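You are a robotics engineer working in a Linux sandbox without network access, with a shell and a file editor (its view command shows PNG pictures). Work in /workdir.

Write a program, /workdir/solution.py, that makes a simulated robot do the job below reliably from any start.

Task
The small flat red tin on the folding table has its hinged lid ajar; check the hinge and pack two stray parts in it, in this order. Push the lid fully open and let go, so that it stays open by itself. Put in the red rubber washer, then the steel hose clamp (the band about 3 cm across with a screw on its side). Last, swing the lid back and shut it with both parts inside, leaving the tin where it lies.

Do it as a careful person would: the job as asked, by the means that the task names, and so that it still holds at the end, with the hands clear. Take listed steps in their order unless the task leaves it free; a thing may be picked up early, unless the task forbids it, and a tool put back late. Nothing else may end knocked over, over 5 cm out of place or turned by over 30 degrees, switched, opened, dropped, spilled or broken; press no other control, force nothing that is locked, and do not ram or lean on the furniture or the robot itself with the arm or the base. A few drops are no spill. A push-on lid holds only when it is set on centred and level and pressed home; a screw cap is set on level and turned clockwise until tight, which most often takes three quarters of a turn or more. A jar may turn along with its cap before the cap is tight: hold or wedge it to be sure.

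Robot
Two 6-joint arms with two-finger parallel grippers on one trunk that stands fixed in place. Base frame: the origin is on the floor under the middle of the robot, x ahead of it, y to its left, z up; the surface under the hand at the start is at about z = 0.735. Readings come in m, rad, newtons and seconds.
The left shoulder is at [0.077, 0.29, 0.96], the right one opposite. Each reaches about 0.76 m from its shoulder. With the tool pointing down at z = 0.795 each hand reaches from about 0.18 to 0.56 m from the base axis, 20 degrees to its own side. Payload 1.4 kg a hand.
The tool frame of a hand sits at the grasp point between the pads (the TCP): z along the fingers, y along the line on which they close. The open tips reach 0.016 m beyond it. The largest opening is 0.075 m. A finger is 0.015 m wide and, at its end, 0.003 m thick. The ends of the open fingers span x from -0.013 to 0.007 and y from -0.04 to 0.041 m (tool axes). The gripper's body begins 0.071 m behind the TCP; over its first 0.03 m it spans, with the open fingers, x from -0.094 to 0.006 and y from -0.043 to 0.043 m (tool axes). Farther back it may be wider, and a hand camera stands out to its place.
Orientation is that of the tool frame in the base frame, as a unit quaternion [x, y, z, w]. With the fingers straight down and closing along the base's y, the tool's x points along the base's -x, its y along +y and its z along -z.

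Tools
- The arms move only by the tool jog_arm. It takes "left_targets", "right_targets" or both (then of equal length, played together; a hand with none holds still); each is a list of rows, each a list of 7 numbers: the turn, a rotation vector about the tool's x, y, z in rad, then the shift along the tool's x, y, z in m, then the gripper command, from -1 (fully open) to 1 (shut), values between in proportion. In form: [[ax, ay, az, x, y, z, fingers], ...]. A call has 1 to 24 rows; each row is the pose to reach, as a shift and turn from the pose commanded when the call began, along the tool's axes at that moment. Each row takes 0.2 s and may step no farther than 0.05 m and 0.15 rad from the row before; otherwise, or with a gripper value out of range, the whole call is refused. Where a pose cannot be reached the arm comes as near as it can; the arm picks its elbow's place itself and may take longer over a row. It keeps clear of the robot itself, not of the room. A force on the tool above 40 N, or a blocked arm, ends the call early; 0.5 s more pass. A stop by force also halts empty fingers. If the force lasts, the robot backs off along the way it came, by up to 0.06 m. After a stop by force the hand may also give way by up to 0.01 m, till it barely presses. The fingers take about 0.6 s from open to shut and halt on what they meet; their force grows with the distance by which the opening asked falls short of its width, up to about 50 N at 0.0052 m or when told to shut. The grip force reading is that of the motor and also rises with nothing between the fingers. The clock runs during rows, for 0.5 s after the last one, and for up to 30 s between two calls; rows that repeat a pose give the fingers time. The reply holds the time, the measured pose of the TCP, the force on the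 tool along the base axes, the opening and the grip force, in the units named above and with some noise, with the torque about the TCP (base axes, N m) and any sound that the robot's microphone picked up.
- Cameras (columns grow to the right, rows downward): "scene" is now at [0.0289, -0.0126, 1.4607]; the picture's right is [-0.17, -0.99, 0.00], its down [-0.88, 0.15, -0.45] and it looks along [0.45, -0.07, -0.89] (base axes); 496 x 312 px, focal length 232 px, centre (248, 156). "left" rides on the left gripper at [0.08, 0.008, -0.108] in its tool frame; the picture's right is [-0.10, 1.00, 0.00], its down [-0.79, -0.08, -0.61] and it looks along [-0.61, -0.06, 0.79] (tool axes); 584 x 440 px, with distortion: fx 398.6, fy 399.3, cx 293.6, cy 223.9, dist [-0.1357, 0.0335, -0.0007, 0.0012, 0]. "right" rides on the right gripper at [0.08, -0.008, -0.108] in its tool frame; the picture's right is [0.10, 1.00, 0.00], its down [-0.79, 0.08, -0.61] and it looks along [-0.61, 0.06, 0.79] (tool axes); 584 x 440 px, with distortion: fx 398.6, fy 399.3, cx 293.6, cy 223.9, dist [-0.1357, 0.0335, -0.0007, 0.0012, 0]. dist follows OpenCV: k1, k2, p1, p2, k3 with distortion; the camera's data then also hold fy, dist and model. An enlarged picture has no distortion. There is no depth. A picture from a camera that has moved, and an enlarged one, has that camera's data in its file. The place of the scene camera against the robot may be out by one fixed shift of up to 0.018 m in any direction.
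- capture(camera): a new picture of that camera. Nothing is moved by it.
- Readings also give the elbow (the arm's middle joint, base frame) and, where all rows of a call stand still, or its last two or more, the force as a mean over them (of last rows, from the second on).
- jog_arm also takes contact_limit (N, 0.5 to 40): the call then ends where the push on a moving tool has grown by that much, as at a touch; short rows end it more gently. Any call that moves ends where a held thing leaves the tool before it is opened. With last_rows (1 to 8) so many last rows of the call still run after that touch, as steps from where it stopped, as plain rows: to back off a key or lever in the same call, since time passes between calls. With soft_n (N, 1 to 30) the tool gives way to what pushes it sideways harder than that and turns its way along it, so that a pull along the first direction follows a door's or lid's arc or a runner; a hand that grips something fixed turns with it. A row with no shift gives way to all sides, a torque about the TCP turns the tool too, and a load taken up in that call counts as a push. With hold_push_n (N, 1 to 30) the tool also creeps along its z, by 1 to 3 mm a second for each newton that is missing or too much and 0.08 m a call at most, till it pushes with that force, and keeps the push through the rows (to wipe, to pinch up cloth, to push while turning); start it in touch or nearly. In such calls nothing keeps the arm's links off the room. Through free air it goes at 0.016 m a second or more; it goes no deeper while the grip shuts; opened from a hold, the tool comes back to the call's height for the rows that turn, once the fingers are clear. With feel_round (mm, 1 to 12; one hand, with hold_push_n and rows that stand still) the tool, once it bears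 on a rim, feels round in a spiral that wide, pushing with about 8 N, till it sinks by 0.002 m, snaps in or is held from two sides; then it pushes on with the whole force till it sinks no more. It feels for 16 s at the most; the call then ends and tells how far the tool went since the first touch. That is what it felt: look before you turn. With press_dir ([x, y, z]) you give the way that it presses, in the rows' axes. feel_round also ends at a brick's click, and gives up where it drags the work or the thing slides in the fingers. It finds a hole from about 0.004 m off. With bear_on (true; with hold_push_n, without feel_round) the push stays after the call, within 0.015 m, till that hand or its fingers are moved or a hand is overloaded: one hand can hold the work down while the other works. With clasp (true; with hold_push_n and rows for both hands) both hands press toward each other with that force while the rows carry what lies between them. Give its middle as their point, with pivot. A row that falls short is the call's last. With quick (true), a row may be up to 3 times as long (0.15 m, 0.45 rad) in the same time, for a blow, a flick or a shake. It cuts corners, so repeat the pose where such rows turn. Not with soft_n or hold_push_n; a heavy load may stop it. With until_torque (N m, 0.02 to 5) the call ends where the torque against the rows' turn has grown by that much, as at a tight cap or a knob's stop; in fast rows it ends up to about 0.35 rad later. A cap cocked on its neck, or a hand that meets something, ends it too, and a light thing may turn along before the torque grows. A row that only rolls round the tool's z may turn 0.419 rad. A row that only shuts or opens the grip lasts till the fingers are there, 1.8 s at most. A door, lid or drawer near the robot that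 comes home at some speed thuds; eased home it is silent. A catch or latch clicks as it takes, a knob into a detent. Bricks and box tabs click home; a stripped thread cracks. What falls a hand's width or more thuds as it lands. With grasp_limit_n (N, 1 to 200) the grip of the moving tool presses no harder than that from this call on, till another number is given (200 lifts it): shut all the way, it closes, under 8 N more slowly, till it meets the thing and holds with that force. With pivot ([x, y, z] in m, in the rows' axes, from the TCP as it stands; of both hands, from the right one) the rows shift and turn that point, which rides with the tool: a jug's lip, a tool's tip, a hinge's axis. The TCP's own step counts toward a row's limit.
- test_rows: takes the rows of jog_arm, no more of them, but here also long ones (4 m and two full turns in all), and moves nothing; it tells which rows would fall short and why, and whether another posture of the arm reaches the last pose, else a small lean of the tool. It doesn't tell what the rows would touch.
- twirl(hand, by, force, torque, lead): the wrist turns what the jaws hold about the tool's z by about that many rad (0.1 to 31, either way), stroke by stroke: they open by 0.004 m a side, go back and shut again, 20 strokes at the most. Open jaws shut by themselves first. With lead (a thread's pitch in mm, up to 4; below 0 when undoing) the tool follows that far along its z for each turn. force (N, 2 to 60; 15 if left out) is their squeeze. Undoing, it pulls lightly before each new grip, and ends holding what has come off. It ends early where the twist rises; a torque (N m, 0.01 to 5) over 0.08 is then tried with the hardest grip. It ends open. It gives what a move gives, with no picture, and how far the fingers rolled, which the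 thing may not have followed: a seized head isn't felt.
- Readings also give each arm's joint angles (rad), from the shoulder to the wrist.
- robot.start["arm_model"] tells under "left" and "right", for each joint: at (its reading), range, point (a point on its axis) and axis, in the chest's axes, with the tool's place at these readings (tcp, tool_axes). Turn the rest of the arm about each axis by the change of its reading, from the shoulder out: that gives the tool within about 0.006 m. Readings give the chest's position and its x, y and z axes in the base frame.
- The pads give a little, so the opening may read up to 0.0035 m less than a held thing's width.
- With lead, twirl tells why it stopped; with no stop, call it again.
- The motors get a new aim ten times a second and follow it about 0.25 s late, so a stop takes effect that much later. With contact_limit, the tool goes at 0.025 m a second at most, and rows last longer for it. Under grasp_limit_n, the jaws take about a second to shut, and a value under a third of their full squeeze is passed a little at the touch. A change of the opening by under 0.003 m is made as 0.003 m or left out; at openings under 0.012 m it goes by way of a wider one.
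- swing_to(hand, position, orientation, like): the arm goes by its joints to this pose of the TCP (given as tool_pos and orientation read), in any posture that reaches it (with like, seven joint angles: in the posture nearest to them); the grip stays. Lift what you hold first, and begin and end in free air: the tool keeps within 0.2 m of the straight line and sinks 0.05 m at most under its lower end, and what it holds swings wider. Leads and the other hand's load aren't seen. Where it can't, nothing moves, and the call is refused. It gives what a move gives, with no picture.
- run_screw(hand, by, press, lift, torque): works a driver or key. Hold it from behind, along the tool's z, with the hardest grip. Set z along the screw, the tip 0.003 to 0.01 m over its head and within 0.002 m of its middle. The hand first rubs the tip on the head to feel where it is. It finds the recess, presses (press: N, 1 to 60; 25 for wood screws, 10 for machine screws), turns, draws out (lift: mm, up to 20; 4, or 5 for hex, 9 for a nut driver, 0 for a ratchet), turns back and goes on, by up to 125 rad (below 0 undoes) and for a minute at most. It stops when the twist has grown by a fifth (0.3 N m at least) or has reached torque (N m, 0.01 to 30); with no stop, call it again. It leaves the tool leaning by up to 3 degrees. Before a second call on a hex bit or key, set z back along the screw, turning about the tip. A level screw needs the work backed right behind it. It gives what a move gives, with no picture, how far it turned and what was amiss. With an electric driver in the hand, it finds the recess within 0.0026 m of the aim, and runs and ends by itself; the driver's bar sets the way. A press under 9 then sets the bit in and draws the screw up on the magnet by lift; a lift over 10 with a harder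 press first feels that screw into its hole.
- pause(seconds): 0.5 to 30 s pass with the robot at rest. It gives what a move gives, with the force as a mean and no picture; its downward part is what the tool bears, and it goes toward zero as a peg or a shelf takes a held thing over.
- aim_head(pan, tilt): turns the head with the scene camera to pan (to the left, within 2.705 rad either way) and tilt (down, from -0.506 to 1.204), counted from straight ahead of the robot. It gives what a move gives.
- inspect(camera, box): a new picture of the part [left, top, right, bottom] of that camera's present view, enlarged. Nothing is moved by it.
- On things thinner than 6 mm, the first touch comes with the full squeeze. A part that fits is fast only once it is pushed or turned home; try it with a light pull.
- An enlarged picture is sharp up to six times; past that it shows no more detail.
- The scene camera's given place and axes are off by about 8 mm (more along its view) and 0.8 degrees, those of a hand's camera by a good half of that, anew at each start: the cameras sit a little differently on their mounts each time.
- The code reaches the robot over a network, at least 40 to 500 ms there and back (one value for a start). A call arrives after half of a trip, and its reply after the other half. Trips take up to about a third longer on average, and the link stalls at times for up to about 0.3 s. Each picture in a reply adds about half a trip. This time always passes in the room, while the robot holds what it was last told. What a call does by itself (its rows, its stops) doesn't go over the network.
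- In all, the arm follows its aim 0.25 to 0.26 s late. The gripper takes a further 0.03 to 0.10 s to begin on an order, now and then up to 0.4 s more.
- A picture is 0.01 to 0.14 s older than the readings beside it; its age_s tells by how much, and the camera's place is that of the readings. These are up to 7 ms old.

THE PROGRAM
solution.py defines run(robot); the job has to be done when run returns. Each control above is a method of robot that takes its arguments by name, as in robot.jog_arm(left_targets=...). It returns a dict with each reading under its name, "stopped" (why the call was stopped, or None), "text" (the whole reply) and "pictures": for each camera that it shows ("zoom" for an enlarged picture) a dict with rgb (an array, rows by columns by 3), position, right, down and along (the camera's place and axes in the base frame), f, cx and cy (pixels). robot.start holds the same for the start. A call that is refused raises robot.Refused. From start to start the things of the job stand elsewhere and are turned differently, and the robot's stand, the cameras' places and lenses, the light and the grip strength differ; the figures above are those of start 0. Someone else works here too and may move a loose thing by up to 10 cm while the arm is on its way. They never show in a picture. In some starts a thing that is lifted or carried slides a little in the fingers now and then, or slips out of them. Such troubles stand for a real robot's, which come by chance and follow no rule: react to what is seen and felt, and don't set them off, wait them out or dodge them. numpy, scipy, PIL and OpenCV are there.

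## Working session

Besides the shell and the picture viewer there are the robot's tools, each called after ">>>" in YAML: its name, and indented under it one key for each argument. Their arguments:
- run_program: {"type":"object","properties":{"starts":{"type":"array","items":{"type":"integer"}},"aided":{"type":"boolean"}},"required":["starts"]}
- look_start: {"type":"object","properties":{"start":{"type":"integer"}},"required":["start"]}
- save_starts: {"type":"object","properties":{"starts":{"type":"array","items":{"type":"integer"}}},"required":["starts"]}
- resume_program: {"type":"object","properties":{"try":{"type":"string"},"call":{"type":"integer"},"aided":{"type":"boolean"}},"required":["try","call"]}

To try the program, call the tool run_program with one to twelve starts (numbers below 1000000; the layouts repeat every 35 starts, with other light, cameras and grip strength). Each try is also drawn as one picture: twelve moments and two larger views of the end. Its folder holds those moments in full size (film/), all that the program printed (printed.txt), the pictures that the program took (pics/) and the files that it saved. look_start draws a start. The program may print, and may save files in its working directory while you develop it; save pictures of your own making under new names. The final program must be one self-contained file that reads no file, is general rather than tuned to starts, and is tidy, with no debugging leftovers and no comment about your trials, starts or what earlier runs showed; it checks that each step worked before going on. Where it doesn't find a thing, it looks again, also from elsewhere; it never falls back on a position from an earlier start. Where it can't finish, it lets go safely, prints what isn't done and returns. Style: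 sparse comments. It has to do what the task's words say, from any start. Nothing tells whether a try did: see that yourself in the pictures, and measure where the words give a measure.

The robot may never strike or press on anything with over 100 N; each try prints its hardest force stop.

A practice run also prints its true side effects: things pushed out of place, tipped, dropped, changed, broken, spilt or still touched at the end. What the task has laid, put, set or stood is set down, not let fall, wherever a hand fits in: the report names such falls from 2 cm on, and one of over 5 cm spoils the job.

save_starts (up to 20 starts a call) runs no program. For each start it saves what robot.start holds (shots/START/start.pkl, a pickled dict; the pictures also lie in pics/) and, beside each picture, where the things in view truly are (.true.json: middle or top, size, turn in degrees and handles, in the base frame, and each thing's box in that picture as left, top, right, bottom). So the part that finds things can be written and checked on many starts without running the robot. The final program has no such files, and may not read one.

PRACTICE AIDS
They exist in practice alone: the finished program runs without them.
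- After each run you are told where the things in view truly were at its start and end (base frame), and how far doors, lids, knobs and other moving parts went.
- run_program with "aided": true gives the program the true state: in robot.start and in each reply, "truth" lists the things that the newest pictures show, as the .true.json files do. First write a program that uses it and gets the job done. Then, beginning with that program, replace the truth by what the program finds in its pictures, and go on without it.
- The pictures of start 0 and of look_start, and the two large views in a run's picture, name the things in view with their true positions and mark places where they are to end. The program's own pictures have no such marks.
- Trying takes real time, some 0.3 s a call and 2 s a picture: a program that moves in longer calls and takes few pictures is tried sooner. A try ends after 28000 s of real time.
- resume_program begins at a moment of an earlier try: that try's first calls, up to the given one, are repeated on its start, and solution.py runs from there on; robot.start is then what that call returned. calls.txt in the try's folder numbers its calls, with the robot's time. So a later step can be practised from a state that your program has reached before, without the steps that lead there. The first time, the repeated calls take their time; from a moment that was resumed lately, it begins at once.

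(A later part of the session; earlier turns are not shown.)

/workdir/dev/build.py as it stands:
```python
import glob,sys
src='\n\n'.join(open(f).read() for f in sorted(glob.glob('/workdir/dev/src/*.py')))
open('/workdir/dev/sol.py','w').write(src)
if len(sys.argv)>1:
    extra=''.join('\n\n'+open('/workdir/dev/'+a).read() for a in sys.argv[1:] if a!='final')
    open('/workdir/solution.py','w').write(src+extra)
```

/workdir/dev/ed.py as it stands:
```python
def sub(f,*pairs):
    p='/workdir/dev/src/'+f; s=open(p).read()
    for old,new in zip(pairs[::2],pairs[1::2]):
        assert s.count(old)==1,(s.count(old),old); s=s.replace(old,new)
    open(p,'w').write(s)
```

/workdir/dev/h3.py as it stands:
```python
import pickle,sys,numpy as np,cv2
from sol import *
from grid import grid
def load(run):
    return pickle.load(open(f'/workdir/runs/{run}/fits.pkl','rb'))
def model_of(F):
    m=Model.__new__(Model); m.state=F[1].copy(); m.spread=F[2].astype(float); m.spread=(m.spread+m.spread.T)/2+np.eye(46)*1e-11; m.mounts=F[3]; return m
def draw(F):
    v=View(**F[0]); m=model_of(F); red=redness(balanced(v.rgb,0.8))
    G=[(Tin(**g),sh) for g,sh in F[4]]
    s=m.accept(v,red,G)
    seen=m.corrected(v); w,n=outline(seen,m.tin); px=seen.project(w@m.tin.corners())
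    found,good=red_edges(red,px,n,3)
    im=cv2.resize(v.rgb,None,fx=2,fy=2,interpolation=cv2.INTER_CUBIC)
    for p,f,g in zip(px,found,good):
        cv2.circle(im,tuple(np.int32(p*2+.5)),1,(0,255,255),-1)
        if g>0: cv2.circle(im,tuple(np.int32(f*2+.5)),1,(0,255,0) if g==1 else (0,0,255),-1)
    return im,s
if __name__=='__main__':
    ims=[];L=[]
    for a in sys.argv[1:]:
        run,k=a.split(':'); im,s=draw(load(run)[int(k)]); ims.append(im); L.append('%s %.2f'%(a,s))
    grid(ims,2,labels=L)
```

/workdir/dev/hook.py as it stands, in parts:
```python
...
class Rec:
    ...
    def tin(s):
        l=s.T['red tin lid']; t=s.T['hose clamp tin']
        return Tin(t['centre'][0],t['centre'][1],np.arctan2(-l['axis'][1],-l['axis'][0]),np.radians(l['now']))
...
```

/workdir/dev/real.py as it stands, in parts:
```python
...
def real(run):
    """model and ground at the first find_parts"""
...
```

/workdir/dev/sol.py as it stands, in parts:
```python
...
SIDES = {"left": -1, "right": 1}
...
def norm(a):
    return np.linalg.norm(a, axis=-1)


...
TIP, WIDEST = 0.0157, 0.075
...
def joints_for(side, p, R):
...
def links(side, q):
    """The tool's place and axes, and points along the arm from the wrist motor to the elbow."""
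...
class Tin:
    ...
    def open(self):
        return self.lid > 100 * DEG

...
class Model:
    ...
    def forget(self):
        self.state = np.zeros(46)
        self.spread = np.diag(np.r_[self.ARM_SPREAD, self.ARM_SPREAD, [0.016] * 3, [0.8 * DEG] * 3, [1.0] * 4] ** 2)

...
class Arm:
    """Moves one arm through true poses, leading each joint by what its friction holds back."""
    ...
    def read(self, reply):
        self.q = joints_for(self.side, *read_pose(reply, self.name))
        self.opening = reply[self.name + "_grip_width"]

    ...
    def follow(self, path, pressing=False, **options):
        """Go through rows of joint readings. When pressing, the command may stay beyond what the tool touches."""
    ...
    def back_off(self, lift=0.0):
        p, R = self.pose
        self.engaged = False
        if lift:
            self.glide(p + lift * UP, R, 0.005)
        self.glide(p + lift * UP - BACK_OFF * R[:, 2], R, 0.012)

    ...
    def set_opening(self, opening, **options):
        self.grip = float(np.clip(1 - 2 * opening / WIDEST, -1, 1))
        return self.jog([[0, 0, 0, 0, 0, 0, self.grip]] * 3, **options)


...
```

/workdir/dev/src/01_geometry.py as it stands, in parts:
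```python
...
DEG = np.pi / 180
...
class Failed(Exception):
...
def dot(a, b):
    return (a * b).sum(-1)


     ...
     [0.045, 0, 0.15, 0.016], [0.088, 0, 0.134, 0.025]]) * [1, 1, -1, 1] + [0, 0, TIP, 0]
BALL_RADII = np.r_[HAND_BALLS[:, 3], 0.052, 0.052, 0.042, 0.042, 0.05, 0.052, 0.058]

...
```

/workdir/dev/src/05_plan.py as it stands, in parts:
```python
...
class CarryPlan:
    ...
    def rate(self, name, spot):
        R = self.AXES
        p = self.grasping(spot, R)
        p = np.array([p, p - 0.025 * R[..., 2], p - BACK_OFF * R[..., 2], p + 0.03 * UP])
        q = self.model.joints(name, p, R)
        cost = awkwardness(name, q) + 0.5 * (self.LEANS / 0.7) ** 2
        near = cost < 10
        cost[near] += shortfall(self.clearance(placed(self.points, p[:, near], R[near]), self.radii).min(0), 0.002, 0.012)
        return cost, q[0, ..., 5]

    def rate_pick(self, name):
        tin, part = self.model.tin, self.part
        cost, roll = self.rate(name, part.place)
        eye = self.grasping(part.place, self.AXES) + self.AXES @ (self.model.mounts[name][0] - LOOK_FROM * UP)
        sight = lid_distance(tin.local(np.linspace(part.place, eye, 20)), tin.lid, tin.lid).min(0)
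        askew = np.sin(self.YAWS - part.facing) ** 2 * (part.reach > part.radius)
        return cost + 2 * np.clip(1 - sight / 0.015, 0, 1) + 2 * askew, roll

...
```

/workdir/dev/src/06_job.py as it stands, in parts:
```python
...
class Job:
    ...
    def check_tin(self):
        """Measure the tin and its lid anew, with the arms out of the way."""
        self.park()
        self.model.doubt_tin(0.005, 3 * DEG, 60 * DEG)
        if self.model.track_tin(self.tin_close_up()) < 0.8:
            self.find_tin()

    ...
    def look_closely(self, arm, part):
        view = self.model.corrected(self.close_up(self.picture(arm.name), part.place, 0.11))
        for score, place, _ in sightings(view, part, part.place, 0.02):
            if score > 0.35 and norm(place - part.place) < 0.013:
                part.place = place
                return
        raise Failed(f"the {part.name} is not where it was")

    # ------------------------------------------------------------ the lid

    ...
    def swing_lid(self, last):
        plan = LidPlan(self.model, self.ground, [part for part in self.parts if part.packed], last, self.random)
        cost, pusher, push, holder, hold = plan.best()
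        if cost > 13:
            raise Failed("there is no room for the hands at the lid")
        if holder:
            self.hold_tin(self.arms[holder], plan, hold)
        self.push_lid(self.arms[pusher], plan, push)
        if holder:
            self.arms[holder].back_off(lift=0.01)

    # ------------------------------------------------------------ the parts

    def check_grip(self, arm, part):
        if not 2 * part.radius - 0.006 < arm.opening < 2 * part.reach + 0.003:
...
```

View /workdir/dev/v.png

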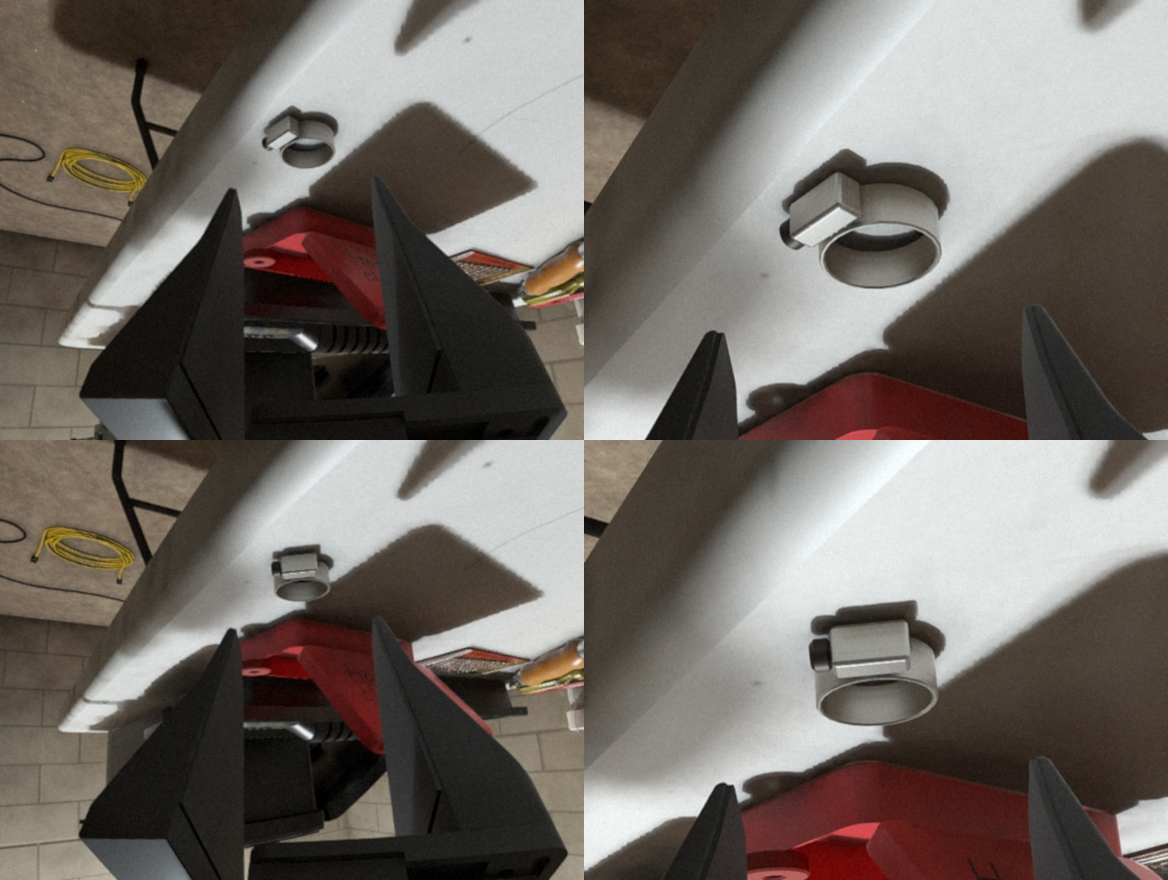

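```bash
cd /workdir; python - <<'E'
import glob,re,numpy as np,collections
rows=[]
for f in sorted(glob.glob('runs/02*/log.txt')+glob.glob('runs/01[5-9]*/log.txt')):
    L=open(f).read().split('\n'); cur=None
    for l in L:
        m=re.match(r'carry (washer|hose clamp) c([\d.]+) (\w+) z \[(.*?)\] y \[(.*?)\]',l)
        if m:
            z=np.array(m[4].split(),float); y=np.array(m[5].split(),float); x=np.cross(y,z)
            cur=dict(f=f,part=m[1],lean=int(round(np.degrees(np.arcsin(x[2]))/10)*10),x=x,out='ok',press=None,grip=None); rows.append(cur)
        elif l.startswith('check'): cur=None
        elif cur is not None:
            m=re.match(r'  press \w+ 1.6 \[(.*?)\]',l)
            if m: cur['press']=np.array(m[1].split(),float)
            m=re.match(r'  grip \w+ \(0,\) ([\d.]+)',l)
            if m and cur['grip'] is None: cur['grip']=float(m[1])
            if l.startswith('FAILED'): cur['out']=l[l.find('('):][:60]
by=collections.defaultdict(list)
for r in rows:
    if r['press'] is not None: by[r['lean']].append(r)
for k in sorted(by):
    rs=by[k]; h=lambda r: r['x'][:2]/np.linalg.norm(r['x'][:2])
    print(k,len(rs),'along x mm',np.round(np.mean([r['press'][:2]@h(r) for r in rs]),1),np.round(np.std([r['press'][:2]@h(r) for r in rs]),1),'dz',np.round(np.mean([r['press'][2] for r in rs]),1),np.round(np.std([r['press'][2] for r in rs]),1),collections.Counter(r['out'] for r in rs))
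for p in ('washer','hose clamp'): print(p,sorted(r['grip'] for r in rows if r['part']==p and r['grip'])[:6],np.median([r['grip'] for r in rows if r['part']==p and r['grip']]),sorted(r['grip'] for r in rows if r['part']==p and r['grip'])[-6:])
E
```

```text
-40 5 along x mm 1.0 1.0 dz -0.7 0.6 Counter({'ok': 3, "('the left arm did not get through (stopped in row 13 (left ": 1, "('the left arm did not get through (stopped in row 8 (left h": 1})
-30 11 along x mm 0.8 1.4 dz -0.4 0.9 Counter({'ok': 10, "('the hose clamp is not in the fingers') [('step', 1378), ('": 1})
-20 29 along x mm 0.7 1.2 dz 0.5 1.5 Counter({'ok': 26, "('the left hand did not get to its place') [('step', 1291), ": 1, "('the tin was not found') [('step', 1270), ('g', 1370), ('ch": 1, "('dropped') [('step', 1378), ('pack', 1334), ('carry', 1548)": 1})
-10 55 along x mm 0.1 1.3 dz 1.0 1.4 Counter({'ok': 45, "('dropped') [('step', 1378), ('pack', 1334), ('carry', 1548)": 8, "('the tin has moved') [('step', 1290), ('pack', 1247), ('car": 1, "('the tin has moved') [('step', 1291), ('pack', 1248), ('car": 1})
0 31 along x mm 0.1 1.1 dz 0.5 0.9 Counter({'ok': 28, "('dropped') [('step', 1378), ('pack', 1334), ('carry', 1548)": 3})
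10 3 along x mm -0.7 1.0 dz 1.3 0.8 Counter({'ok': 2, "('dropped') [('step', 1378), ('pack', 1334), ('carry', 1548)": 1})
20 1 along x mm -0.6 0.0 dz 1.6 0.0 Counter({'ok': 1})
washer [0.0182, 0.0184, 0.0184, 0.0184, 0.0184, 0.0184] 0.0187 [0.0189, 0.019, 0.0192, 0.0192, 0.0193, 0.0195]
hose clamp [0.0132, 0.0227, 0.0229, 0.023, 0.023, 0.023] 0.0232 [0.0292, 0.0295, 0.0296, 0.0297, 0.0297, 0.0403]
```

```bash
cd /workdir; for r in runs/*_start12 runs/*_start33; do echo $r $(grep -c 'left the tool' $r/log.txt 2>/dev/null) $(grep -c '^carry' $r/log.txt 2>/dev/null); done; grep -l 'left the tool' runs/*/log.txt; grep -l -i 'slid\|slip' runs/*/log.txt runs/*/printed.txt runs/*/calls.txt; ls runs | wc -l; ls runs/027_start33
```

```text
runs/021_start12 2 6
runs/023_start12 0 3
runs/027_start33 2 4
runs/021_start12/log.txt
runs/027_start33/log.txt
80
calls.txt
film
film.png
fits.pkl
log.txt
moves.pkl
pics
printed.txt
solution.py
```

```bash
cd /workdir; for r in runs/026_start*; do grep -A1 -e thud $r/log.txt | cut -c1-100 | tr '\n' '|'; grep -B3 'press.* 4.0' $r/log.txt | grep lidplan | cut -c1-70; grep 'press.* 4.0' $r/log.txt | cut -c1-40; python - $r <<'E'
import pickle,sys
M=pickle.load(open(sys.argv[1]+'/moves.pkl','rb'))
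print([(m['call'],len(m['path']),m['who'][-1]) for m in M if m['pressing']][-2:])
E
done; cd dev; cat h5.py; G=0.06 python h5.py 027_start55
```

```text
  !! call 207 heard: thud|  press left 4.0 [-0.9 -1.7 -1. ] (0.3770 -0.0820 yaw -3.4 lid -0.0) n [-21  -1   7] t0 h [22  2  8]|  press left 4.0 [-0.9 -1.7 -1. ] (0.377
[(206, 29, 'push_lid'), (207, 9, 'press')]
  !! call 210 heard: thud|  press left 4.0 [-2.6  0.6 -1.7] (0.3760 -0.0350 yaw 178.3 lid -0.0) n [23  2  7] t0 h [-24  -6   8|  press left 4.0 [-2.6  0.6 -1.7] (0.376
[(210, 28, 'push_lid'), (211, 9, 'press')]
  !! call 279 heard: thud|  press right 4.0 [-0.4 -1.9 -0.5] (0.3860 0.0070 yaw -178.3 lid -0.0) n [24  2  7] t0 h [-24  -4   |  press right 4.0 [-0.4 -1.9 -0.5] (0.38
[(278, 29, 'push_lid'), (279, 10, 'press')]
  !! call 185 heard: thud|  press right 4.0 [-3.2 -2.1  0.2] (0.3800 -0.1310 yaw -4.6 lid -0.0) n [-26   1   7] t0 h [24  2  8|  press right 4.0 [-3.2 -2.1  0.2] (0.38
[(185, 29, 'push_lid'), (186, 9, 'press')]
  !! call 184 heard: thud|  press left 4.0 [0.8 0.9 0.2] (0.3770 -0.0330 yaw -4.0 lid -0.0) n [-25   0   7] t0 h [ 22 -12   8]|  press left 4.0 [0.8 0.9 0.2] (0.3770 -
[(183, 30, 'push_lid'), (184, 9, 'press')]
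  !! call 305 heard: thud|  press right 4.0 [-0.7  0.5 -1.5] (0.3790 -0.1300 yaw -3.4 lid -0.0) n [-20   4   7] t0 h [21 -5  8|  press right 4.0 [-0.7  0.5 -1.5] (0.37
[(304, 30, 'push_lid'), (305, 9, 'press')]
  !! call 225 heard: thud|  press left 4.0 [ 0.3  1.6 -0.3] (0.3750 -0.0820 yaw -3.4 lid -0.0) n [-25   0   7] t0 h [21  0  8]|  press left 4.0 [ 0.3  1.6 -0.3] (0.375
[(224, 30, 'push_lid'), (225, 10, 'press')]
lidplan 55->0 c0.0 P l [0 0] lean29@ 143 x@-138 H -
  press left 4.0 [-1.1  2.4 -3. ] (0.379
[(185, 29, 'push_lid'), (186, 9, 'press')]
import pickle,sys,glob,numpy as np
np.set_printoptions(precision=0,suppress=True,linewidth=220)
from sol import *
from h3 import load,model_of
def gaps(a,b):
    d=norm(a[:,:,None]-b)-BALL_RADII[:,None]-BALL_RADII
    return d.min((1,2)),[tuple(map(int,np.unravel_index(x.argmin(),x.shape))) for x in d]
for r in sys.argv[1:]:
    M=pickle.load(open(f'/workdir/runs/{r}/moves.pkl','rb')); last={}; mod=model_of(load(r)[-1])
    for m in M:
        n=m['name']; o='left' if n=='right' else 'right'
        if o in last and len(m['path'])>1:
            g,w=gaps(arm_balls(*links(SIDES[n],m['path'])),arm_balls(*links(SIDES[o],last[o])))
            G,W=gaps(mod.balls(n,m['path']),mod.balls(o,last[o]))
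            if min(g.min(),G.min())<float(__import__('os').environ.get('G',0.03)): 
                print(r[4:],m['call'],n[0],m['who'][-2:][0],len(g),'read %.0f at %d'%(g.min()*1e3,g.argmin()+1),w[g.argmin()],'true %.0f at %d'%(G.min()*1e3,G.argmin()+1),W[G.argmin()], (g[11:16]*1e3,G[11:16]*1e3) if m['call'] in (48,70) else '')
        last[n]=m['q']
start55 44 r line_up 27 read 39 at 21 (17, 21) true 56 at 22 (17, 23) 
start55 45 r retreat 21 read 53 at 1 (17, 22) true 70 at 1 (17, 22) 
start55 64 r line_up 27 read 35 at 20 (17, 21) true 58 at 22 (17, 23) 
start55 65 r retreat 20 read 40 at 1 (17, 21) true 62 at 1 (17, 22) 
start55 84 l line_up 19 read 43 at 19 (16, 17) true 68 at 19 (0, 5) 
start55 86 l go_in 6 read 33 at 6 (6, 7) true 41 at 6 (0, 0) 
start55 88 l push_lid 8 read 30 at 4 (6, 5) true 42 at 1 (0, 0) 
start55 89 l push_lid 6 read 33 at 1 (6, 5) true 51 at 1 (6, 5) 
start55 91 l push_lid 30 read 39 at 1 (6, 5) true 53 at 1 (6, 5) 
start55 92 l push_lid 2 read 53 at 1 (16, 16) true 63 at 2 (6, 5) 
start55 93 l back_off 5 read 58 at 1 (6, 5) true 64 at 1 (6, 5) 
start55 217 r push_lid 24 read 39 at 24 (0, 1) true 50 at 24 (0, 3) 
start55 218 r push_lid 3 read 43 at 1 (0, 3) true 53 at 1 (0, 5) 
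start55 219 r back_off 5 read 57 at 1 (0, 5) true 64 at 1 (0, 5) 
```

```bash
cd /workdir/dev; G=0.05 python h5.py $(cd ../runs; ls -d 02[4-7]*) 2>&1 | awk '{print}' | grep -E 'read [0-9]+ at [0-9]+ \((1[7-9]|2[0-9]), |read [0-9]+ at [0-9]+ \([0-9]+, (1[7-9]|2[0-9])\)' | cut -c1-100; grep -h 'would meet' ../runs/0*/log.txt | wc -l;  grep -l 'would meet' ../runs/0*/log.txt
```

```text
start15 59 r swing_lid 44 read 38 at 19 (16, 17) true 40 at 21 (16, 17) 
start15 60 r push_lid 2 read 42 at 2 (16, 17) true 43 at 2 (16, 17) 
start15 61 r back_off 5 read 44 at 1 (16, 17) true 46 at 1 (16, 17) 
start16 51 r go_in 5 read 40 at 5 (16, 17) true 41 at 5 (0, 0) 
start16 57 r swing_lid 44 read 42 at 1 (16, 17) true 42 at 1 (0, 0) 
start18 155 l swing_lid 37 read 45 at 37 (16, 17) true 50 at 37 (0, 3) 
start18 156 l push_lid 2 read 49 at 1 (16, 17) true 57 at 1 (0, 6) 
start35 81 r swing_lid 44 read 30 at 22 (16, 17) true 31 at 24 (16, 17) 
start35 82 r push_lid 2 read 32 at 2 (16, 17) true 33 at 2 (16, 17) 
start35 83 r back_off 5 read 30 at 1 (16, 17) true 32 at 1 (16, 17) 
start36 48 l line_up 23 read 3 at 19 (17, 23) true -7 at 18 (17, 23) (array([66., 50., 35., 24., 17.
start36 49 l retreat 14 read 43 at 1 (17, 21) true 32 at 1 (17, 21) 
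start36 70 l line_up 23 read 8 at 19 (17, 23) true -1 at 18 (17, 23) (array([65., 51., 36., 28., 21.
start36 71 l retreat 14 read 44 at 1 (17, 21) true 32 at 1 (17, 21) 
start36 91 l line_up 24 read 33 at 19 (10, 23) true 21 at 21 (17, 23) 
start36 127 l line_up 28 read 24 at 24 (17, 23) true 12 at 24 (17, 23) 
start36 128 l retreat 24 read 36 at 1 (17, 23) true 21 at 1 (17, 23) 
start36 151 l line_up 28 read 28 at 24 (17, 23) true 15 at 24 (17, 23) 
start38 77 r go_in 6 read 54 at 6 (16, 17) true 49 at 6 (16, 17) 
start38 80 r swing_lid 44 read 19 at 44 (23, 18) true 25 at 44 (23, 18) 
start38 81 r push_lid 2 read 24 at 1 (23, 18) true 30 at 1 (23, 18) 
start38 82 r back_off 6 read 28 at 1 (23, 18) true 34 at 1 (23, 18) 
start38 83 r push_lid 16 read 48 at 1 (23, 18) true 54 at 1 (23, 18) 
start40 53 r go_in 6 read 47 at 6 (16, 17) true 50 at 6 (0, 0) 
start40 56 r swing_lid 44 read 39 at 14 (16, 17) true 46 at 14 (16, 17) 
start40 57 r push_lid 2 read 49 at 2 (16, 17) true 56 at 2 (16, 17) 
start19 56 l swing_lid 30 read 39 at 30 (23, 18) true 36 at 30 (23, 18) 
start19 57 l push_lid 2 read 46 at 1 (23, 18) true 42 at 1 (23, 18) 
start19 58 l back_off 5 read 53 at 1 (23, 18) true 50 at 1 (23, 18) 
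start24 49 r go_in 6 read 29 at 6 (16, 17) true 39 at 6 (16, 17) 
start24 50 r swing_lid 8 read 30 at 1 (16, 17) true 39 at 1 (16, 17) 
start24 51 r swing_lid 6 read 41 at 1 (16, 17) true 49 at 1 (16, 17) 
start24 53 r swing_lid 30 read 27 at 30 (23, 18) true 27 at 30 (16, 16) 
start24 54 r push_lid 2 read 34 at 1 (23, 18) true 35 at 1 (16, 16) 
start24 55 r back_off 5 read 40 at 1 (23, 18) true 46 at 1 (16, 16) 
start25 57 l swing_lid 30 read 34 at 30 (23, 19) true 37 at 1 (6, 5) 
start25 58 l push_lid 2 read 40 at 1 (23, 19) true 43 at 1 (23, 19) 
start25 59 l back_off 6 read 44 at 1 (23, 19) true 46 at 1 (6, 5) 
start29 49 r line_up 16 read 47 at 16 (16, 18) true 51 at 16 (16, 18) 
start29 54 r swing_lid 6 read 44 at 1 (16, 18) true 47 at 1 (16, 18) 
start29 56 r swing_lid 30 read 35 at 30 (23, 19) true 40 at 30 (23, 19) 
start29 57 r push_lid 2 read 42 at 1 (23, 19) true 46 at 1 (23, 19) 
start29 58 r back_off 6 read 49 at 1 (23, 19) true 53 at 1 (23, 19) 
start36 49 l line_up 24 read 40 at 20 (17, 23) true 30 at 21 (17, 23) 
start73 87 r back_off 6 read 40 at 1 (16, 17) true 40 at 1 (16, 17) 
start108 108 r swing_lid 30 read 32 at 13 (16, 17) true 33 at 15 (16, 17) 
start108 109 r push_lid 2 read 32 at 1 (16, 17) true 33 at 1 (16, 17) 
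start108 110 r back_off 5 read 33 at 1 (16, 17) true 35 at 1 (16, 17) 
start20 68 r line_up 28 read 28 at 22 (17, 21) true 48 at 24 (17, 23) 
start20 69 r retreat 21 read 43 at 1 (17, 21) true 63 at 1 (17, 21) 
start20 87 r line_up 27 read 21 at 23 (17, 23) true 40 at 23 (17, 23) 
start20 88 r retreat 20 read 42 at 1 (17, 21) true 61 at 1 (17, 21) 
start20 108 l line_up 19 read 48 at 19 (16, 17) true 75 at 19 (0, 5) 
start20 118 l push_lid 3 read 49 at 1 (23, 18) true 64 at 1 (23, 18) 
start21 82 l swing_lid 30 read 50 at 30 (23, 18) true 48 at 1 (6, 5) 
start26 74 r go_in 5 read 45 at 5 (16, 17) true 30 at 5 (16, 17) 
start26 77 r swing_lid 8 read 42 at 6 (16, 17) true 28 at 5 (16, 17) 
start26 78 r swing_lid 6 read 44 at 1 (16, 17) true 29 at 1 (16, 17) 
start26 80 r swing_lid 30 read 37 at 30 (23, 18) true 36 at 1 (16, 17) 
start26 81 r push_lid 2 read 42 at 1 (23, 18) true 42 at 1 (23, 18) 
start26 82 r back_off 6 read 45 at 1 (23, 18) true 45 at 1 (23, 18) 
start59 72 r go_in 5 read 38 at 5 (16, 17) true 47 at 5 (16, 17) 
start59 74 r swing_lid 8 read 34 at 7 (16, 17) true 42 at 8 (16, 17) 
start59 75 r swing_lid 6 read 34 at 1 (16, 17) true 42 at 1 (16, 17) 
start59 77 r swing_lid 30 read 36 at 1 (16, 17) true 44 at 1 (16, 17) 
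start59 78 r push_lid 2 read 47 at 2 (16, 17) true 55 at 2 (16, 17) 
start59 79 r back_off 5 read 48 at 1 (16, 17) true 55 at 1 (16, 17) 
start61 83 r push_lid 2 read 51 at 2 (16, 17) true 37 at 2 (16, 17) 
start61 84 r back_off 5 read 55 at 1 (16, 17) true 42 at 1 (16, 17) 
start61 224 r go_in 6 read 46 at 6 (16, 17) true 30 at 6 (16, 17) 
start61 225 r swing_lid 8 read 47 at 1 (16, 17) true 31 at 1 (16, 17) 
start73 114 r go_in 5 read 48 at 5 (16, 17) true 47 at 5 (16, 17) 
start73 115 r swing_lid 8 read 37 at 8 (16, 17) true 37 at 8 (16, 17) 
start73 116 r swing_lid 6 read 35 at 6 (16, 17) true 35 at 6 (16, 17) 
start73 118 r swing_lid 30 read 35 at 1 (16, 17) true 35 at 1 (16, 17) 
start73 119 r push_lid 2 read 44 at 2 (16, 17) true 44 at 2 (16, 17) 
start73 120 r back_off 6 read 43 at 1 (16, 17) true 43 at 1 (16, 17) 
start96 65 l line_up 26 read 49 at 23 (17, 16) true 51 at 22 (17, 6) 
start96 81 r swing_lid 8 read 43 at 6 (16, 17) true 28 at 6 (16, 17) 
start96 82 r swing_lid 6 read 44 at 1 (16, 17) true 29 at 1 (16, 17) 
start96 84 r swing_lid 30 read 37 at 30 (23, 18) true 37 at 1 (16, 17) 
start96 85 r push_lid 2 read 41 at 1 (23, 18) true 42 at 1 (23, 18) 
start96 86 r back_off 5 read 46 at 1 (23, 18) true 48 at 1 (23, 18) 
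start22 50 l push_lid 30 read 50 at 30 (23, 18) true 47 at 30 (23, 19) 
start31 50 l go_in 6 read 44 at 6 (23, 18) true 40 at 6 (0, 0) 
start31 51 l push_lid 8 read 45 at 1 (23, 18) true 41 at 1 (0, 0) 
start31 54 l push_lid 30 read 45 at 30 (23, 20) true 37 at 30 (10, 5) 
start31 55 l push_lid 3 read 47 at 1 (23, 20) true 36 at 1 (10, 5) 
start31 56 l back_off 6 read 50 at 1 (23, 20) true 46 at 1 (10, 5) 
start33 58 r push_lid 30 read 36 at 30 (16, 17) true 45 at 30 (16, 17) 
start33 59 r push_lid 2 read 40 at 1 (16, 17) true 49 at 1 (16, 17) 
start55 44 r line_up 27 read 39 at 21 (17, 21) true 56 at 22 (17, 23) 
start55 64 r line_up 27 read 35 at 20 (17, 21) true 58 at 22 (17, 23) 
start55 65 r retreat 20 read 40 at 1 (17, 21) true 62 at 1 (17, 22) 
start55 84 l line_up 19 read 43 at 19 (16, 17) true 68 at 19 (0, 5) 
9
../runs/020_start13/log.txt
../runs/024_start36/log.txt
../runs/026_start20/log.txt
../runs/027_start55/log.txt
```

```bash
cd /workdir; sed -n 228,238p runs/027_start22/calls.txt; cp solution.py dev/last_dev_solution.py; cat > solution.py <<'E'
import numpy as np
from scipy.spatial.transform import Rotation
def run(robot):
    o=robot.start
    if 'left_tool_pos' not in o: o=robot.pause(seconds=0.5)
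    name=min(('left','right'),key=lambda n:o[n+'_tool_pos'][2])
    R=Rotation.from_quat(o[name+'_orientation']).as_matrix()
    def lid():
        return [t.get('now') for t in robot.capture(camera='scene')['truth'] if t['name']=='red tin lid']
    print(name,o[name+'_tool_pos'],lid())
    for k in range(10):
        rows=[[0,0,0,*(R.T@np.array([0,0,-0.0001*(i+1)])),1.0] for i in range(12)]
        o=robot.jog_arm(**{name+'_targets':rows})
        print(k,o[name+'_tool_pos'],o[name+'_force'],lid(),[l for l in o['text'].split('\n') if 'heard' in l])
E
```

```text
228 434.2 s jog_arm
229 434.4 s capture
230 435.6 s jog_arm
231 435.9 s capture
232 437.1 s jog_arm
233 437.3 s capture
234 440.2 s jog_arm
235 441.5 s jog_arm
236 443.4 s jog_arm
237 448.5 s jog_arm
238 448.7 s inspect
```

>>> resume_program:
  try: "027_start22"
  call: 232
  aided: true

```text
start 22: the program ran to its end; ended at 472 s after 21 calls; force stops 0; side effects: clamp tin lid is still touched; picture: runs/028_start22/film.png
truly, at the start (base frame, m): red tin lid middle [0.401, -0.047, 0.781], turned to 44.7 degrees (shut 0.0, open 130.0); new washer middle [0.375, 0.164, 0.738], turned -54.0 degrees; hose clamp tin middle [0.403, -0.035, 0.744], turned 170.0 degrees; hose clamp middle [0.367, 0.052, 0.739], turned 161.0 degrees; rubber eraser block middle [0.365, -0.166, 0.747], turned -10.0 degrees; rubber stopper middle [0.363, -0.199, 0.746], turned 0.0 degrees; flapper chain middle [0.465, 0.088, 0.738], turned -90.0 degrees; square key middle [0.386, -0.184, 0.742], turned -101.0 degrees; dark nut middle [0.398, -0.183, 0.741], turned 0.0 degrees; steel coupler middle [0.402, -0.202, 0.744], turned 0.0 degrees; brass slug middle [0.414, -0.185, 0.741], turned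 0.0 degrees; flux brush middle [0.427, -0.145, 0.741], turned 3.0 degrees; carpenter pencil middle [0.429, -0.175, 0.741], turned -18.0 degrees; rubber washer middle [0.43, -0.2, 0.74], turned 0.0 degrees; large socket middle [0.449, -0.201, 0.748], turned 0.0 degrees; toilet flapper middle [0.538, 0.09, 0.754], turned -23.0 degrees
truly, at the end (base frame, m): red tin lid middle [0.406, -0.039, 0.755], turned to -0.0 degrees (shut 0.0, open 130.0); new washer middle [0.388, -0.025, 0.742], turned -87.0 degrees; hose clamp tin middle [0.406, -0.039, 0.744], turned 171.0 degrees; hose clamp middle [0.434, -0.04, 0.743], turned 160.0 degrees; flux brush middle [0.427, -0.145, 0.741], turned 3.0 degrees; flapper chain middle [0.465, 0.088, 0.738], turned -90.0 degrees; rubber eraser block middle [0.365, -0.166, 0.747], turned -10.0 degrees; carpenter pencil middle [0.429, -0.175, 0.741], turned -18.0 degrees; square key middle [0.386, -0.184, 0.742], turned -101.0 degrees; midget wrench pouch middle [0.555, -0.075, 0.738], turned -1.0 degrees; large roller wheel middle [0.553, 0.044, 0.747], turned to 0.7 degrees (shut 0.0, open 360.0); yellow pencil middle [0.512, -0.141, 0.744], turned -177.0 degrees; dark nut middle [0.398, -0.183, 0.741], turned 0.0 degrees; brass slug middle [0.414, -0.185, 0.741], turned 0.0 degrees; toilet flapper middle [0.538, 0.09, 0.754], turned -23.0 degrees; left tool box latch middle [0.307, -0.485, 0.924], turned to 84.0 degrees (shut 0.0, open 100.0)
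truly, parts that move: red tin lid turns from 0 (shut) to 130 (open) degrees: 44.7 at the start, -0 to 130 on the way, -0 at the end; large roller wheel turns from 0 (shut) to 360 (open) degrees: 0.7 at the start, 0.7 to 0.7 on the way, 0.7 at the end; left tool box latch turns from 0 (shut) to 100 (open) degrees: 84 at the start, 84 to 84 on the way, 84 at the end
left [0.3963, -0.0199, 0.7767] [3.5]
0 [0.3958, -0.0193, 0.7745] [-2.5, 3.2, 0.6] [1.0] []
1 [0.3961, -0.0191, 0.7732] [-2.7, 1.6, 2.0] [-0.0] ['heard: thud']
2 [0.3957, -0.0196, 0.7731] [-1.6, 0.2, 2.1] [-0.0] []
3 [0.3964, -0.019, 0.773] [-3.0, 1.2, 3.3] [-0.0] []
4 [0.3962, -0.0193, 0.7729] [-1.7, 1.3, 2.0] [-0.0] []
5 [0.3962, -0.0196, 0.7727] [-2.1, 2.5, 4.1] [-0.0] []
6 [0.3971, -0.0194, 0.7726] [-2.1, 1.2, 4.4] [-0.0] []
7 [0.3969, -0.02, 0.7725] [-1.1, 1.1, 4.9] [-0.0] []
8 [0.3981, -0.0208, 0.7726] [-1.9, 2.5, 3.5] [-0.0] []
9 [0.3991, -0.0212, 0.7725] [-1.8, 1.0, 5.1] [-0.0] []
```

```bash
cd /workdir; python - <<'E'
import glob,re,numpy as np,collections
rows=[]
for f in sorted(glob.glob('runs/02[1-7]*/log.txt')):
    L=open(f).read().split('\n'); cur=None
    for l in L:
        l=l.replace('np.float64','').replace('np.float32','')
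        m=re.match(r'carry (washer|hose clamp) c([\d.]+) (\w+) z \[(.*?)\] y \[(.*?)\]',l)
        if m:
            z=np.array(m[4].split(),float); y=np.array(m[5].split(),float); x=np.cross(y,z)
            cur=dict(f=f,part=m[1],lean=int(round(np.degrees(np.arcsin(x[2]))/10)*10),x=x[:2]/np.linalg.norm(x[:2]),y=y[:2],press=None,look=None); rows.append(cur)
        elif l.startswith('check'): cur=None
        elif cur is not None:
            m=re.match(r'  press \w+ 1.6 \[(.*?)\]',l)
            if m: cur['press']=np.array(m[1].split(),float)
            m=re.match(r'  close look .*?\[\(\(?([\d.]+)\)?, \[(.*?)\]',l)
            if m: cur['look']=np.array(m[2].split(','),float)
R=[r for r in rows if r['press'] is not None and r['look'] is not None]
for k in (-40,-30,-20,-10,0):
    rs=[r for r in R if r['lean']==k]
    a=np.array([[r['look']@r['x'],r['look']@r['y'],r['press'][2],r['press'][:2]@r['x']] for r in rs])
    print(k,len(rs),'mean',a.mean(0).round(1),'std',a.std(0).round(1),'corr look-x,dz',np.corrcoef(a[:,0],a[:,2])[0,1].round(2),'slope',np.polyfit(a[:,2],a[:,0],1).round(2))
    if k<=-30: print(a.round(1))
E
```

```text
-40 4 mean [ 1.   0.2 -0.6  0.8] std [2.3 1.2 0.6 1. ] corr look-x,dz -0.69 slope [-2.57 -0.49]
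[[-0.3  2.2 -0.5  0.6]
 [-2.  -0.5 -0.1  1.9]
 [ 2.3 -1.  -0.1 -0.7]
 [ 3.9 -0.  -1.6  1.2]]
-30 9 mean [ 2.2  0.5 -0.4  0.8] std [2.  1.  1.  1.4] corr look-x,dz -0.5 slope [-0.98  1.86]
[[ 3.   1.   0.1  0.4]
 [-0.5 -0.5  1.8 -0.3]
 [ 3.5  0.  -0.8  0.2]
 [ 2.2 -1.2 -0.8  2.4]
 [ 2.   0.5 -1.1  1.2]
 [ 4.5  2.1  0.4  1.7]
 [-2.   0.3  0.1 -2.2]
 [ 3.5  2.  -1.1  0.8]
 [ 3.6  0.4 -1.8  2.9]]
-20 27 mean [-0.8  0.1  0.7  0.6] std [3.  1.6 1.5 1.2] corr look-x,dz -0.77 slope [-1.58  0.24]
-10 50 mean [-0.8 -0.2  0.9  0. ] std [2.  1.8 1.4 1.3] corr look-x,dz -0.6 slope [-0.88 -0.02]
0 29 mean [ 0.4 -0.2  0.5  0.2] std [2.1 1.8 0.9 1.1] corr look-x,dz -0.61 slope [-1.42  1.05]
```

```bash
cd /workdir/dev; cat > x_mk33.py <<'E'
import pickle,sys,numpy as np
M={m['call']:m for m in pickle.load(open('/workdir/runs/027_start33/moves.pkl','rb'))}
print([(c,M[c]['who'][-1],len(M[c]['path'])) for c in M if 160<c<175])
shift=float(sys.argv[1])
code=f'''
def run(robot):
    model=object.__new__(Model); model.forget()
    arms={{n:Arm(robot,model,n) for n in SIDES}}; arms['left'].other,arms['right'].other=arms['right'],arms['left']
    a=arms['left']; a.command=np.array({M[169]['c0'].tolist()}); a.grip=1-2*0.047/WIDEST
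    def moved(path):
        p,R,_=links(a.side,np.array(path)); f=R[0][:,2]*[1,1,0]; f/=norm(f)
        return joints_for(a.side,p+{shift}*f,R)
    a.follow(moved({M[169]['path'].tolist()}),pressing=True)
    robot.capture(camera='left')
    a.set_opening(0,grasp_limit_n=18); print('grip',a.opening)
    o=robot.capture(camera='left'); print([(t['centre'],t['tilt']) for t in o['truth'] if t['name']=='hose clamp'])
    way=moved({M[171]['path'].tolist()})
    try:
        for rows in np.split(way,[4]):
            a.follow(rows); o=robot.capture(camera='left'); print('ok',a.opening,[(t['centre'],t['tilt']) for t in o['truth'] if t['name']=='hose clamp'])
    except Failed as e: print(e)
'''
open('/workdir/solution.py','w').write(open('sol.py').read()+code)
E
python build.py; python x_mk33.py 0.0
```

```text
[(163, 'travel', 20), (164, 'glide', 2), (168, 'glide', 2), (169, 'press', 7), (171, 'carry', 25), (172, 'glide', 1), (173, 'glide', 6), (174, 'travel', 19)]
```

>>> resume_program:
  try: "027_start33"
  call: 168
  aided: true

```text
start 33: the program ran to its end; ended at 335 s after 5 calls; force stops 0; side effects: none; picture: runs/029_start33/film.png
truly, at the start (base frame, m): red tin lid middle [0.426, -0.073, 0.781], turned to 45.0 degrees (shut 0.0, open 130.0); new washer middle [0.361, 0.123, 0.738], turned -16.0 degrees; hose clamp tin middle [0.425, -0.084, 0.744], turned -5.0 degrees; hose clamp middle [0.332, 0.012, 0.739], turned 171.0 degrees; rubber stopper middle [0.413, -0.199, 0.746], turned 0.0 degrees; rubber eraser block middle [0.415, -0.166, 0.747], turned -10.0 degrees; square key middle [0.436, -0.184, 0.742], turned -101.0 degrees; steel coupler middle [0.452, -0.202, 0.744], turned 0.0 degrees; dark nut middle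 [0.448, -0.183, 0.741], turned 0.0 degrees; brass slug middle [0.464, -0.185, 0.741], turned 0.0 degrees; green cap middle [0.424, -0.319, 0.744], turned 0.0 degrees; rubber washer middle [0.48, -0.2, 0.74], turned 0.0 degrees; carpenter pencil middle [0.479, -0.175, 0.741], turned -18.0 degrees; large socket middle [0.499, -0.201, 0.748], turned 0.0 degrees; flux brush middle [0.477, -0.145, 0.741], turned 3.0 degrees; steel ferrule middle [0.495, -0.296, 0.742], turned 0.0 degrees
truly, at the end (base frame, m): red tin lid middle [0.431, -0.022, 0.781], turned to 130.0 degrees (shut 0.0, open 130.0); new washer middle [0.367, -0.087, 0.756], turned -34.0 degrees; hose clamp tin middle [0.426, -0.084, 0.744], turned -5.0 degrees; hose clamp middle [0.349, -0.024, 0.739], turned 96.0 degrees; left tool box latch middle [0.357, -0.485, 0.924], turned to 84.0 degrees (shut 0.0, open 100.0); rubber eraser block middle [0.415, -0.166, 0.747], turned -10.0 degrees; flux brush middle [0.477, -0.145, 0.741], turned 3.0 degrees; square key middle [0.436, -0.184, 0.742], turned -101.0 degrees; rubber stopper middle [0.413, -0.199, 0.746], turned 0.0 degrees; dark nut middle [0.448, -0.183, 0.741], turned 0.0 degrees; brass slug middle [0.464, -0.185, 0.741], turned 0.0 degrees; carpenter pencil middle [0.479, -0.175, 0.741], turned -18.0 degrees; steel coupler middle [0.452, -0.202, 0.744], turned 0.0 degrees; rubber washer middle [0.48, -0.2, 0.74], turned 0.0 degrees; toilet flapper middle [0.588, 0.09, 0.754], turned -23.0 degrees; large socket middle [0.499, -0.201, 0.748], turned 0.0 degrees
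truly, parts that move: red tin lid turns from 0 (shut) to 130 (open) degrees: 45 at the start, 44.7 to 130 on the way, 130 at the end; left tool box latch turns from 0 (shut) to 100 (open) degrees: 84 at the start, 84 to 84 on the way, 84 at the end; large roller wheel turns from 0 (shut) to 360 (open) degrees: 0.7 at the start, 0.7 to 0.7 on the way, 0.7 at the end
grip 0.0232
[([0.34, 0.005, 0.74], 0)]
the left arm did not get through (stopped in row 5 (left hand): the held thing left the tool; the commanded pose is now the measured one)
```

```bash
cd /workdir/dev; python x_mk33.py 0.004
```

```text
[(163, 'travel', 20), (164, 'glide', 2), (168, 'glide', 2), (169, 'press', 7), (171, 'carry', 25), (172, 'glide', 1), (173, 'glide', 6), (174, 'travel', 19)]
```

>>> resume_program:
  try: "027_start33"
  call: 168
  aided: true

```text
start 33: the program ran to its end; ended at 340 s after 8 calls; force stops 0; side effects: hose clamp is still touched; picture: runs/030_start33/film.png
truly, at the start (base frame, m): red tin lid middle [0.426, -0.073, 0.781], turned to 45.0 degrees (shut 0.0, open 130.0); new washer middle [0.361, 0.123, 0.738], turned -16.0 degrees; hose clamp tin middle [0.425, -0.084, 0.744], turned -5.0 degrees; hose clamp middle [0.332, 0.012, 0.739], turned 171.0 degrees; rubber stopper middle [0.413, -0.199, 0.746], turned 0.0 degrees; rubber eraser block middle [0.415, -0.166, 0.747], turned -10.0 degrees; square key middle [0.436, -0.184, 0.742], turned -101.0 degrees; steel coupler middle [0.452, -0.202, 0.744], turned 0.0 degrees; dark nut middle [0.448, -0.183, 0.741], turned 0.0 degrees; brass slug middle [0.464, -0.185, 0.741], turned 0.0 degrees; green cap middle [0.424, -0.319, 0.744], turned 0.0 degrees; rubber washer middle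 [0.48, -0.2, 0.74], turned 0.0 degrees; carpenter pencil middle [0.479, -0.175, 0.741], turned -18.0 degrees; large socket middle [0.499, -0.201, 0.748], turned 0.0 degrees; flux brush middle [0.477, -0.145, 0.741], turned 3.0 degrees; steel ferrule middle [0.495, -0.296, 0.742], turned 0.0 degrees
truly, at the end (base frame, m): red tin lid middle [0.431, -0.022, 0.781], turned to 130.0 degrees (shut 0.0, open 130.0); new washer middle [0.367, -0.087, 0.756], turned -34.0 degrees; hose clamp tin middle [0.426, -0.084, 0.744], turned -5.0 degrees; hose clamp middle [0.452, -0.095, 0.776], turned 90.0 degrees; flux brush middle [0.477, -0.145, 0.741], turned 3.0 degrees; rubber eraser block middle [0.415, -0.166, 0.747], turned -10.0 degrees; carpenter pencil middle [0.479, -0.175, 0.741], turned -18.0 degrees; square key middle [0.436, -0.184, 0.742], turned -101.0 degrees; dark nut middle [0.448, -0.183, 0.741], turned 0.0 degrees; brass slug middle [0.464, -0.185, 0.741], turned 0.0 degrees; steel coupler middle [0.452, -0.202, 0.744], turned 0.0 degrees; rubber stopper middle [0.413, -0.199, 0.746], turned 0.0 degrees; rubber washer middle [0.48, -0.2, 0.74], turned 0.0 degrees; large socket middle [0.499, -0.201, 0.748], turned 0.0 degrees; yellow pencil middle [0.562, -0.141, 0.744], turned -177.0 degrees; amber screwdriver middle [0.549, -0.154, 0.751], turned -179.0 degrees
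truly, parts that move: red tin lid turns from 0 (shut) to 130 (open) degrees: 45 at the start, 45 to 130 on the way, 130 at the end; left tool box latch turns from 0 (shut) to 100 (open) degrees: 84 at the start, 84 to 84 on the way, 84 at the end; large roller wheel turns from 0 (shut) to 360 (open) degrees: 0.7 at the start, 0.7 to 0.7 on the way, 0.7 at the end
grip 0.0232
[([0.34, 0.004, 0.74], 0)]
ok 0.0232 [([0.334, 0.004, 0.77], 0)]
ok 0.0232 []
```

```bash
cd /workdir/dev; cp -r src src_v5; cat ed.py; python - <<'E'
from ed import sub
sub('src/06_job.py','''            if score > 0.35 and norm(place - part.place) < 0.013:
                part.place = place
                return
''','''            if score > 0.35 and norm(place - part.place) < 0.013:
                # The camera's height is a little unsure, so along its line of sight the earlier place counts too.
                ray = (place - view.position) / (place - view.position)[2]
                part.place = place + ray * [1, 1, 0] * np.clip(dot(part.place - place, ray) / dot(ray, ray), -0.002, 0.002)
                return
''')
sub('src/05_plan.py','0.5 * (self.LEANS / 0.7) ** 2','np.abs(self.LEANS / 0.7) ** 3',
 '2 * np.clip(1 - sight / 0.015, 0, 1) + 2 * askew','8 * np.clip(1 - sight / 0.015, 0, 1) ** 2 + 2 * askew')
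sub('src/01_geometry.py','0.042, 0.042, 0.05, 0.052, 0.058]','0.042, 0.042, 0.058, 0.058, 0.058]')
E
python build.py; sed -n 1,60p t17.py; sed -n 1,40p t14.py
```

```text
def sub(f,*pairs):
    p='/workdir/dev/src/'+f; s=open(p).read()
    for old,new in zip(pairs[::2],pairs[1::2]):
        assert s.count(old)==1,(s.count(old),old); s=s.replace(old,new)
    open(p,'w').write(s)
from off import *
# feasibility of picking the clamp round the open tin
for key in sys.argv[1:]:
    m,g,ps=realcase(key); m.state[45]=130*DEG; tin=m.tin; w,c=ps; w.place=tin.world(np.array([-0.024,0,0.004]))
    print(key,'%.3f %.3f %.0f'%(tin.x,tin.y,tin.yaw/DEG))
    for y in np.arange(0.135,-0.08,-0.02):
        o='%4d '%(y*1e3)
        for x in np.arange(-0.135,0.14,0.02):
            c.place=tin.world(np.array([x,y,0])); L=tin.local(c.place)
            cov=max(abs(x)-0.09,abs(y-0.072)-0.036)<0
            if beyond_wall(L)<0.015: o+='   #'; continue
            if g.at(g.clutter,c.place)<0.012: o+='   ~'; continue
            if cov: o+='   c'; continue
            P=CarryPlan(m,g,c,[w]); o+='%4d'%min(min(P.rate_pick(n)[0].min() for n in SIDES),99)
        print(o,flush=True)
from off import *
from t11 import explain
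import os
for key in sys.argv[1:]:
    m,g,ps=realcase(key)
    for seed in range(int(os.environ.get('N',2))):
        for pair in (('right','left'),('left','right'))[:int(os.environ.get('PAIRS',2))]:
            P=LidPlan(m,g,[],130*DEG,np.random.default_rng(seed)); t=time.time(); c,pn,pu,hn,h=P.together(*pair)
            print(key,'c%.1f'%c,desc(m.tin,pn,pu),'H',desc(m.tin,hn,h),explain(P,pn,pu,hn,h) if c<12 else '','%.0fs'%(time.time()-t),flush=True)Traceback (most recent call last):
  File "<stdin>", line 2, in <module>
  File "/workdir/dev/ed.py", line 2, in sub
    p='/workdir/dev/src/'+f; s=open(p).read()
                               ~~~~^^^
FileNotFoundError: [Errno 2] No such file or directory: '/workdir/dev/src/src/06_job.py'
```

```bash
cd /workdir/dev; python - <<'E'
from ed import sub
sub('06_job.py','''            if score > 0.35 and norm(place - part.place) < 0.013:
                part.place = place
                return
''','''            if score > 0.35 and norm(place - part.place) < 0.013:
                # The camera's height is a little unsure, so along its line of sight the earlier place counts too.
                ray = (place - view.position) / (place - view.position)[2]
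                part.place = place + ray * [1, 1, 0] * np.clip(dot(part.place - place, ray) / dot(ray, ray), -0.002, 0.002)
                return
''','''            self.arms[holder].back_off(lift=0.01)
''','''            self.arms[holder].back_off(lift=0.01)
        self.check_tin()
        if abs(self.model.tin.lid - plan.first) < 2 * DEG:
            raise Failed("the lid did not move")
''')
sub('05_plan.py','0.5 * (self.LEANS / 0.7) ** 2','np.abs(self.LEANS / 0.7) ** 3',
 '2 * np.clip(1 - sight / 0.015, 0, 1) + 2 * askew','8 * np.clip(1 - sight / 0.015, 0, 1) ** 2 + 2 * askew')
sub('01_geometry.py','0.042, 0.042, 0.05, 0.052, 0.058]','0.042, 0.042, 0.058, 0.058, 0.058]')
E
python build.py hook.py; python - <<'E'
import pickle
print(list(pickle.load(open('/workdir/dev/real.pkl','rb')).keys()))
E
export OMP_NUM_THREADS=1; (N=1 timeout 500 python t14.py 26 20 > o1.txt &  N=1 timeout 500 python t14.py 73 21 > o2.txt; wait); cat o1.txt o2.txt | cut -c1-220
```

```text
['022_start48', '023_start10', '023_start12', '023_start13', '023_start2', '023_start27', '023_start6', '023_start8', '023_start9', '024_start11', '024_start14', '024_start15', '024_start16', '024_start18', '024_start35', '024_start36', '024_start38', '024_start39', '024_start40', '024_start42', '024_start52', '025_start19', '025_start24', '025_start25', '025_start26', '025_start29', '025_start30', '025_start36', '025_start73']
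26 c7.0 r [ 8 18] lean38@ -59 x@-172 H l [-59 -10] lean34@ 164 x@  94 ushes(0.002/0.015)=0.7 push 1.0 holds(0.007/0.012)=0.4 dness(0.041/0.05)=0.3 slant 0.23 hold 4.5 gap 31 (1, 16, 17) 8s
26 c46.8 l [-45  59] lean52@ 147 x@  98 H r [62 -9] lean41@-109 x@-161  7s
73 c6.8 r [15  9] lean39@ -60 x@-172 H l [-58 -16] lean40@ 148 x@  95 ushes(0.003/0.015)=0.7 push 1.0 holds(0.006/0.012)=0.5 slant 0.21 hold 4.1 gap 37 (2, 16, 17) 8s
73 c32.5 l [-45 461] lean32@ 135 x@  56 H r [62 -9] lean36@ -95 x@-161  7sTraceback (most recent call last):
  File "/workdir/dev/t14.py", line 5, in <module>
    m,g,ps=realcase(key)
           ~~~~~~~~^^^^^
  File "/workdir/dev/off.py", line 31, in realcase
    run=[r for r in _REAL if r==key or r.endswith('start'+key)][-1]; st,mo,gd,ps=_REAL[run]
        ~~~~~~~~~~~~~~~~~~~~~~~~~~~~~~~~~~~~~~~~~~~~~~~~~~~~~~~^^^^
IndexError: list index out of range
Traceback (most recent call last):
  File "/workdir/dev/t14.py", line 5, in <module>
    m,g,ps=realcase(key)
           ~~~~~~~~^^^^^
  File "/workdir/dev/off.py", line 31, in realcase
    run=[r for r in _REAL if r==key or r.endswith('start'+key)][-1]; st,mo,gd,ps=_REAL[run]
        ~~~~~~~~~~~~~~~~~~~~~~~~~~~~~~~~~~~~~~~~~~~~~~~~~~~~~~~^^^^
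IndexError: list index out of range
```

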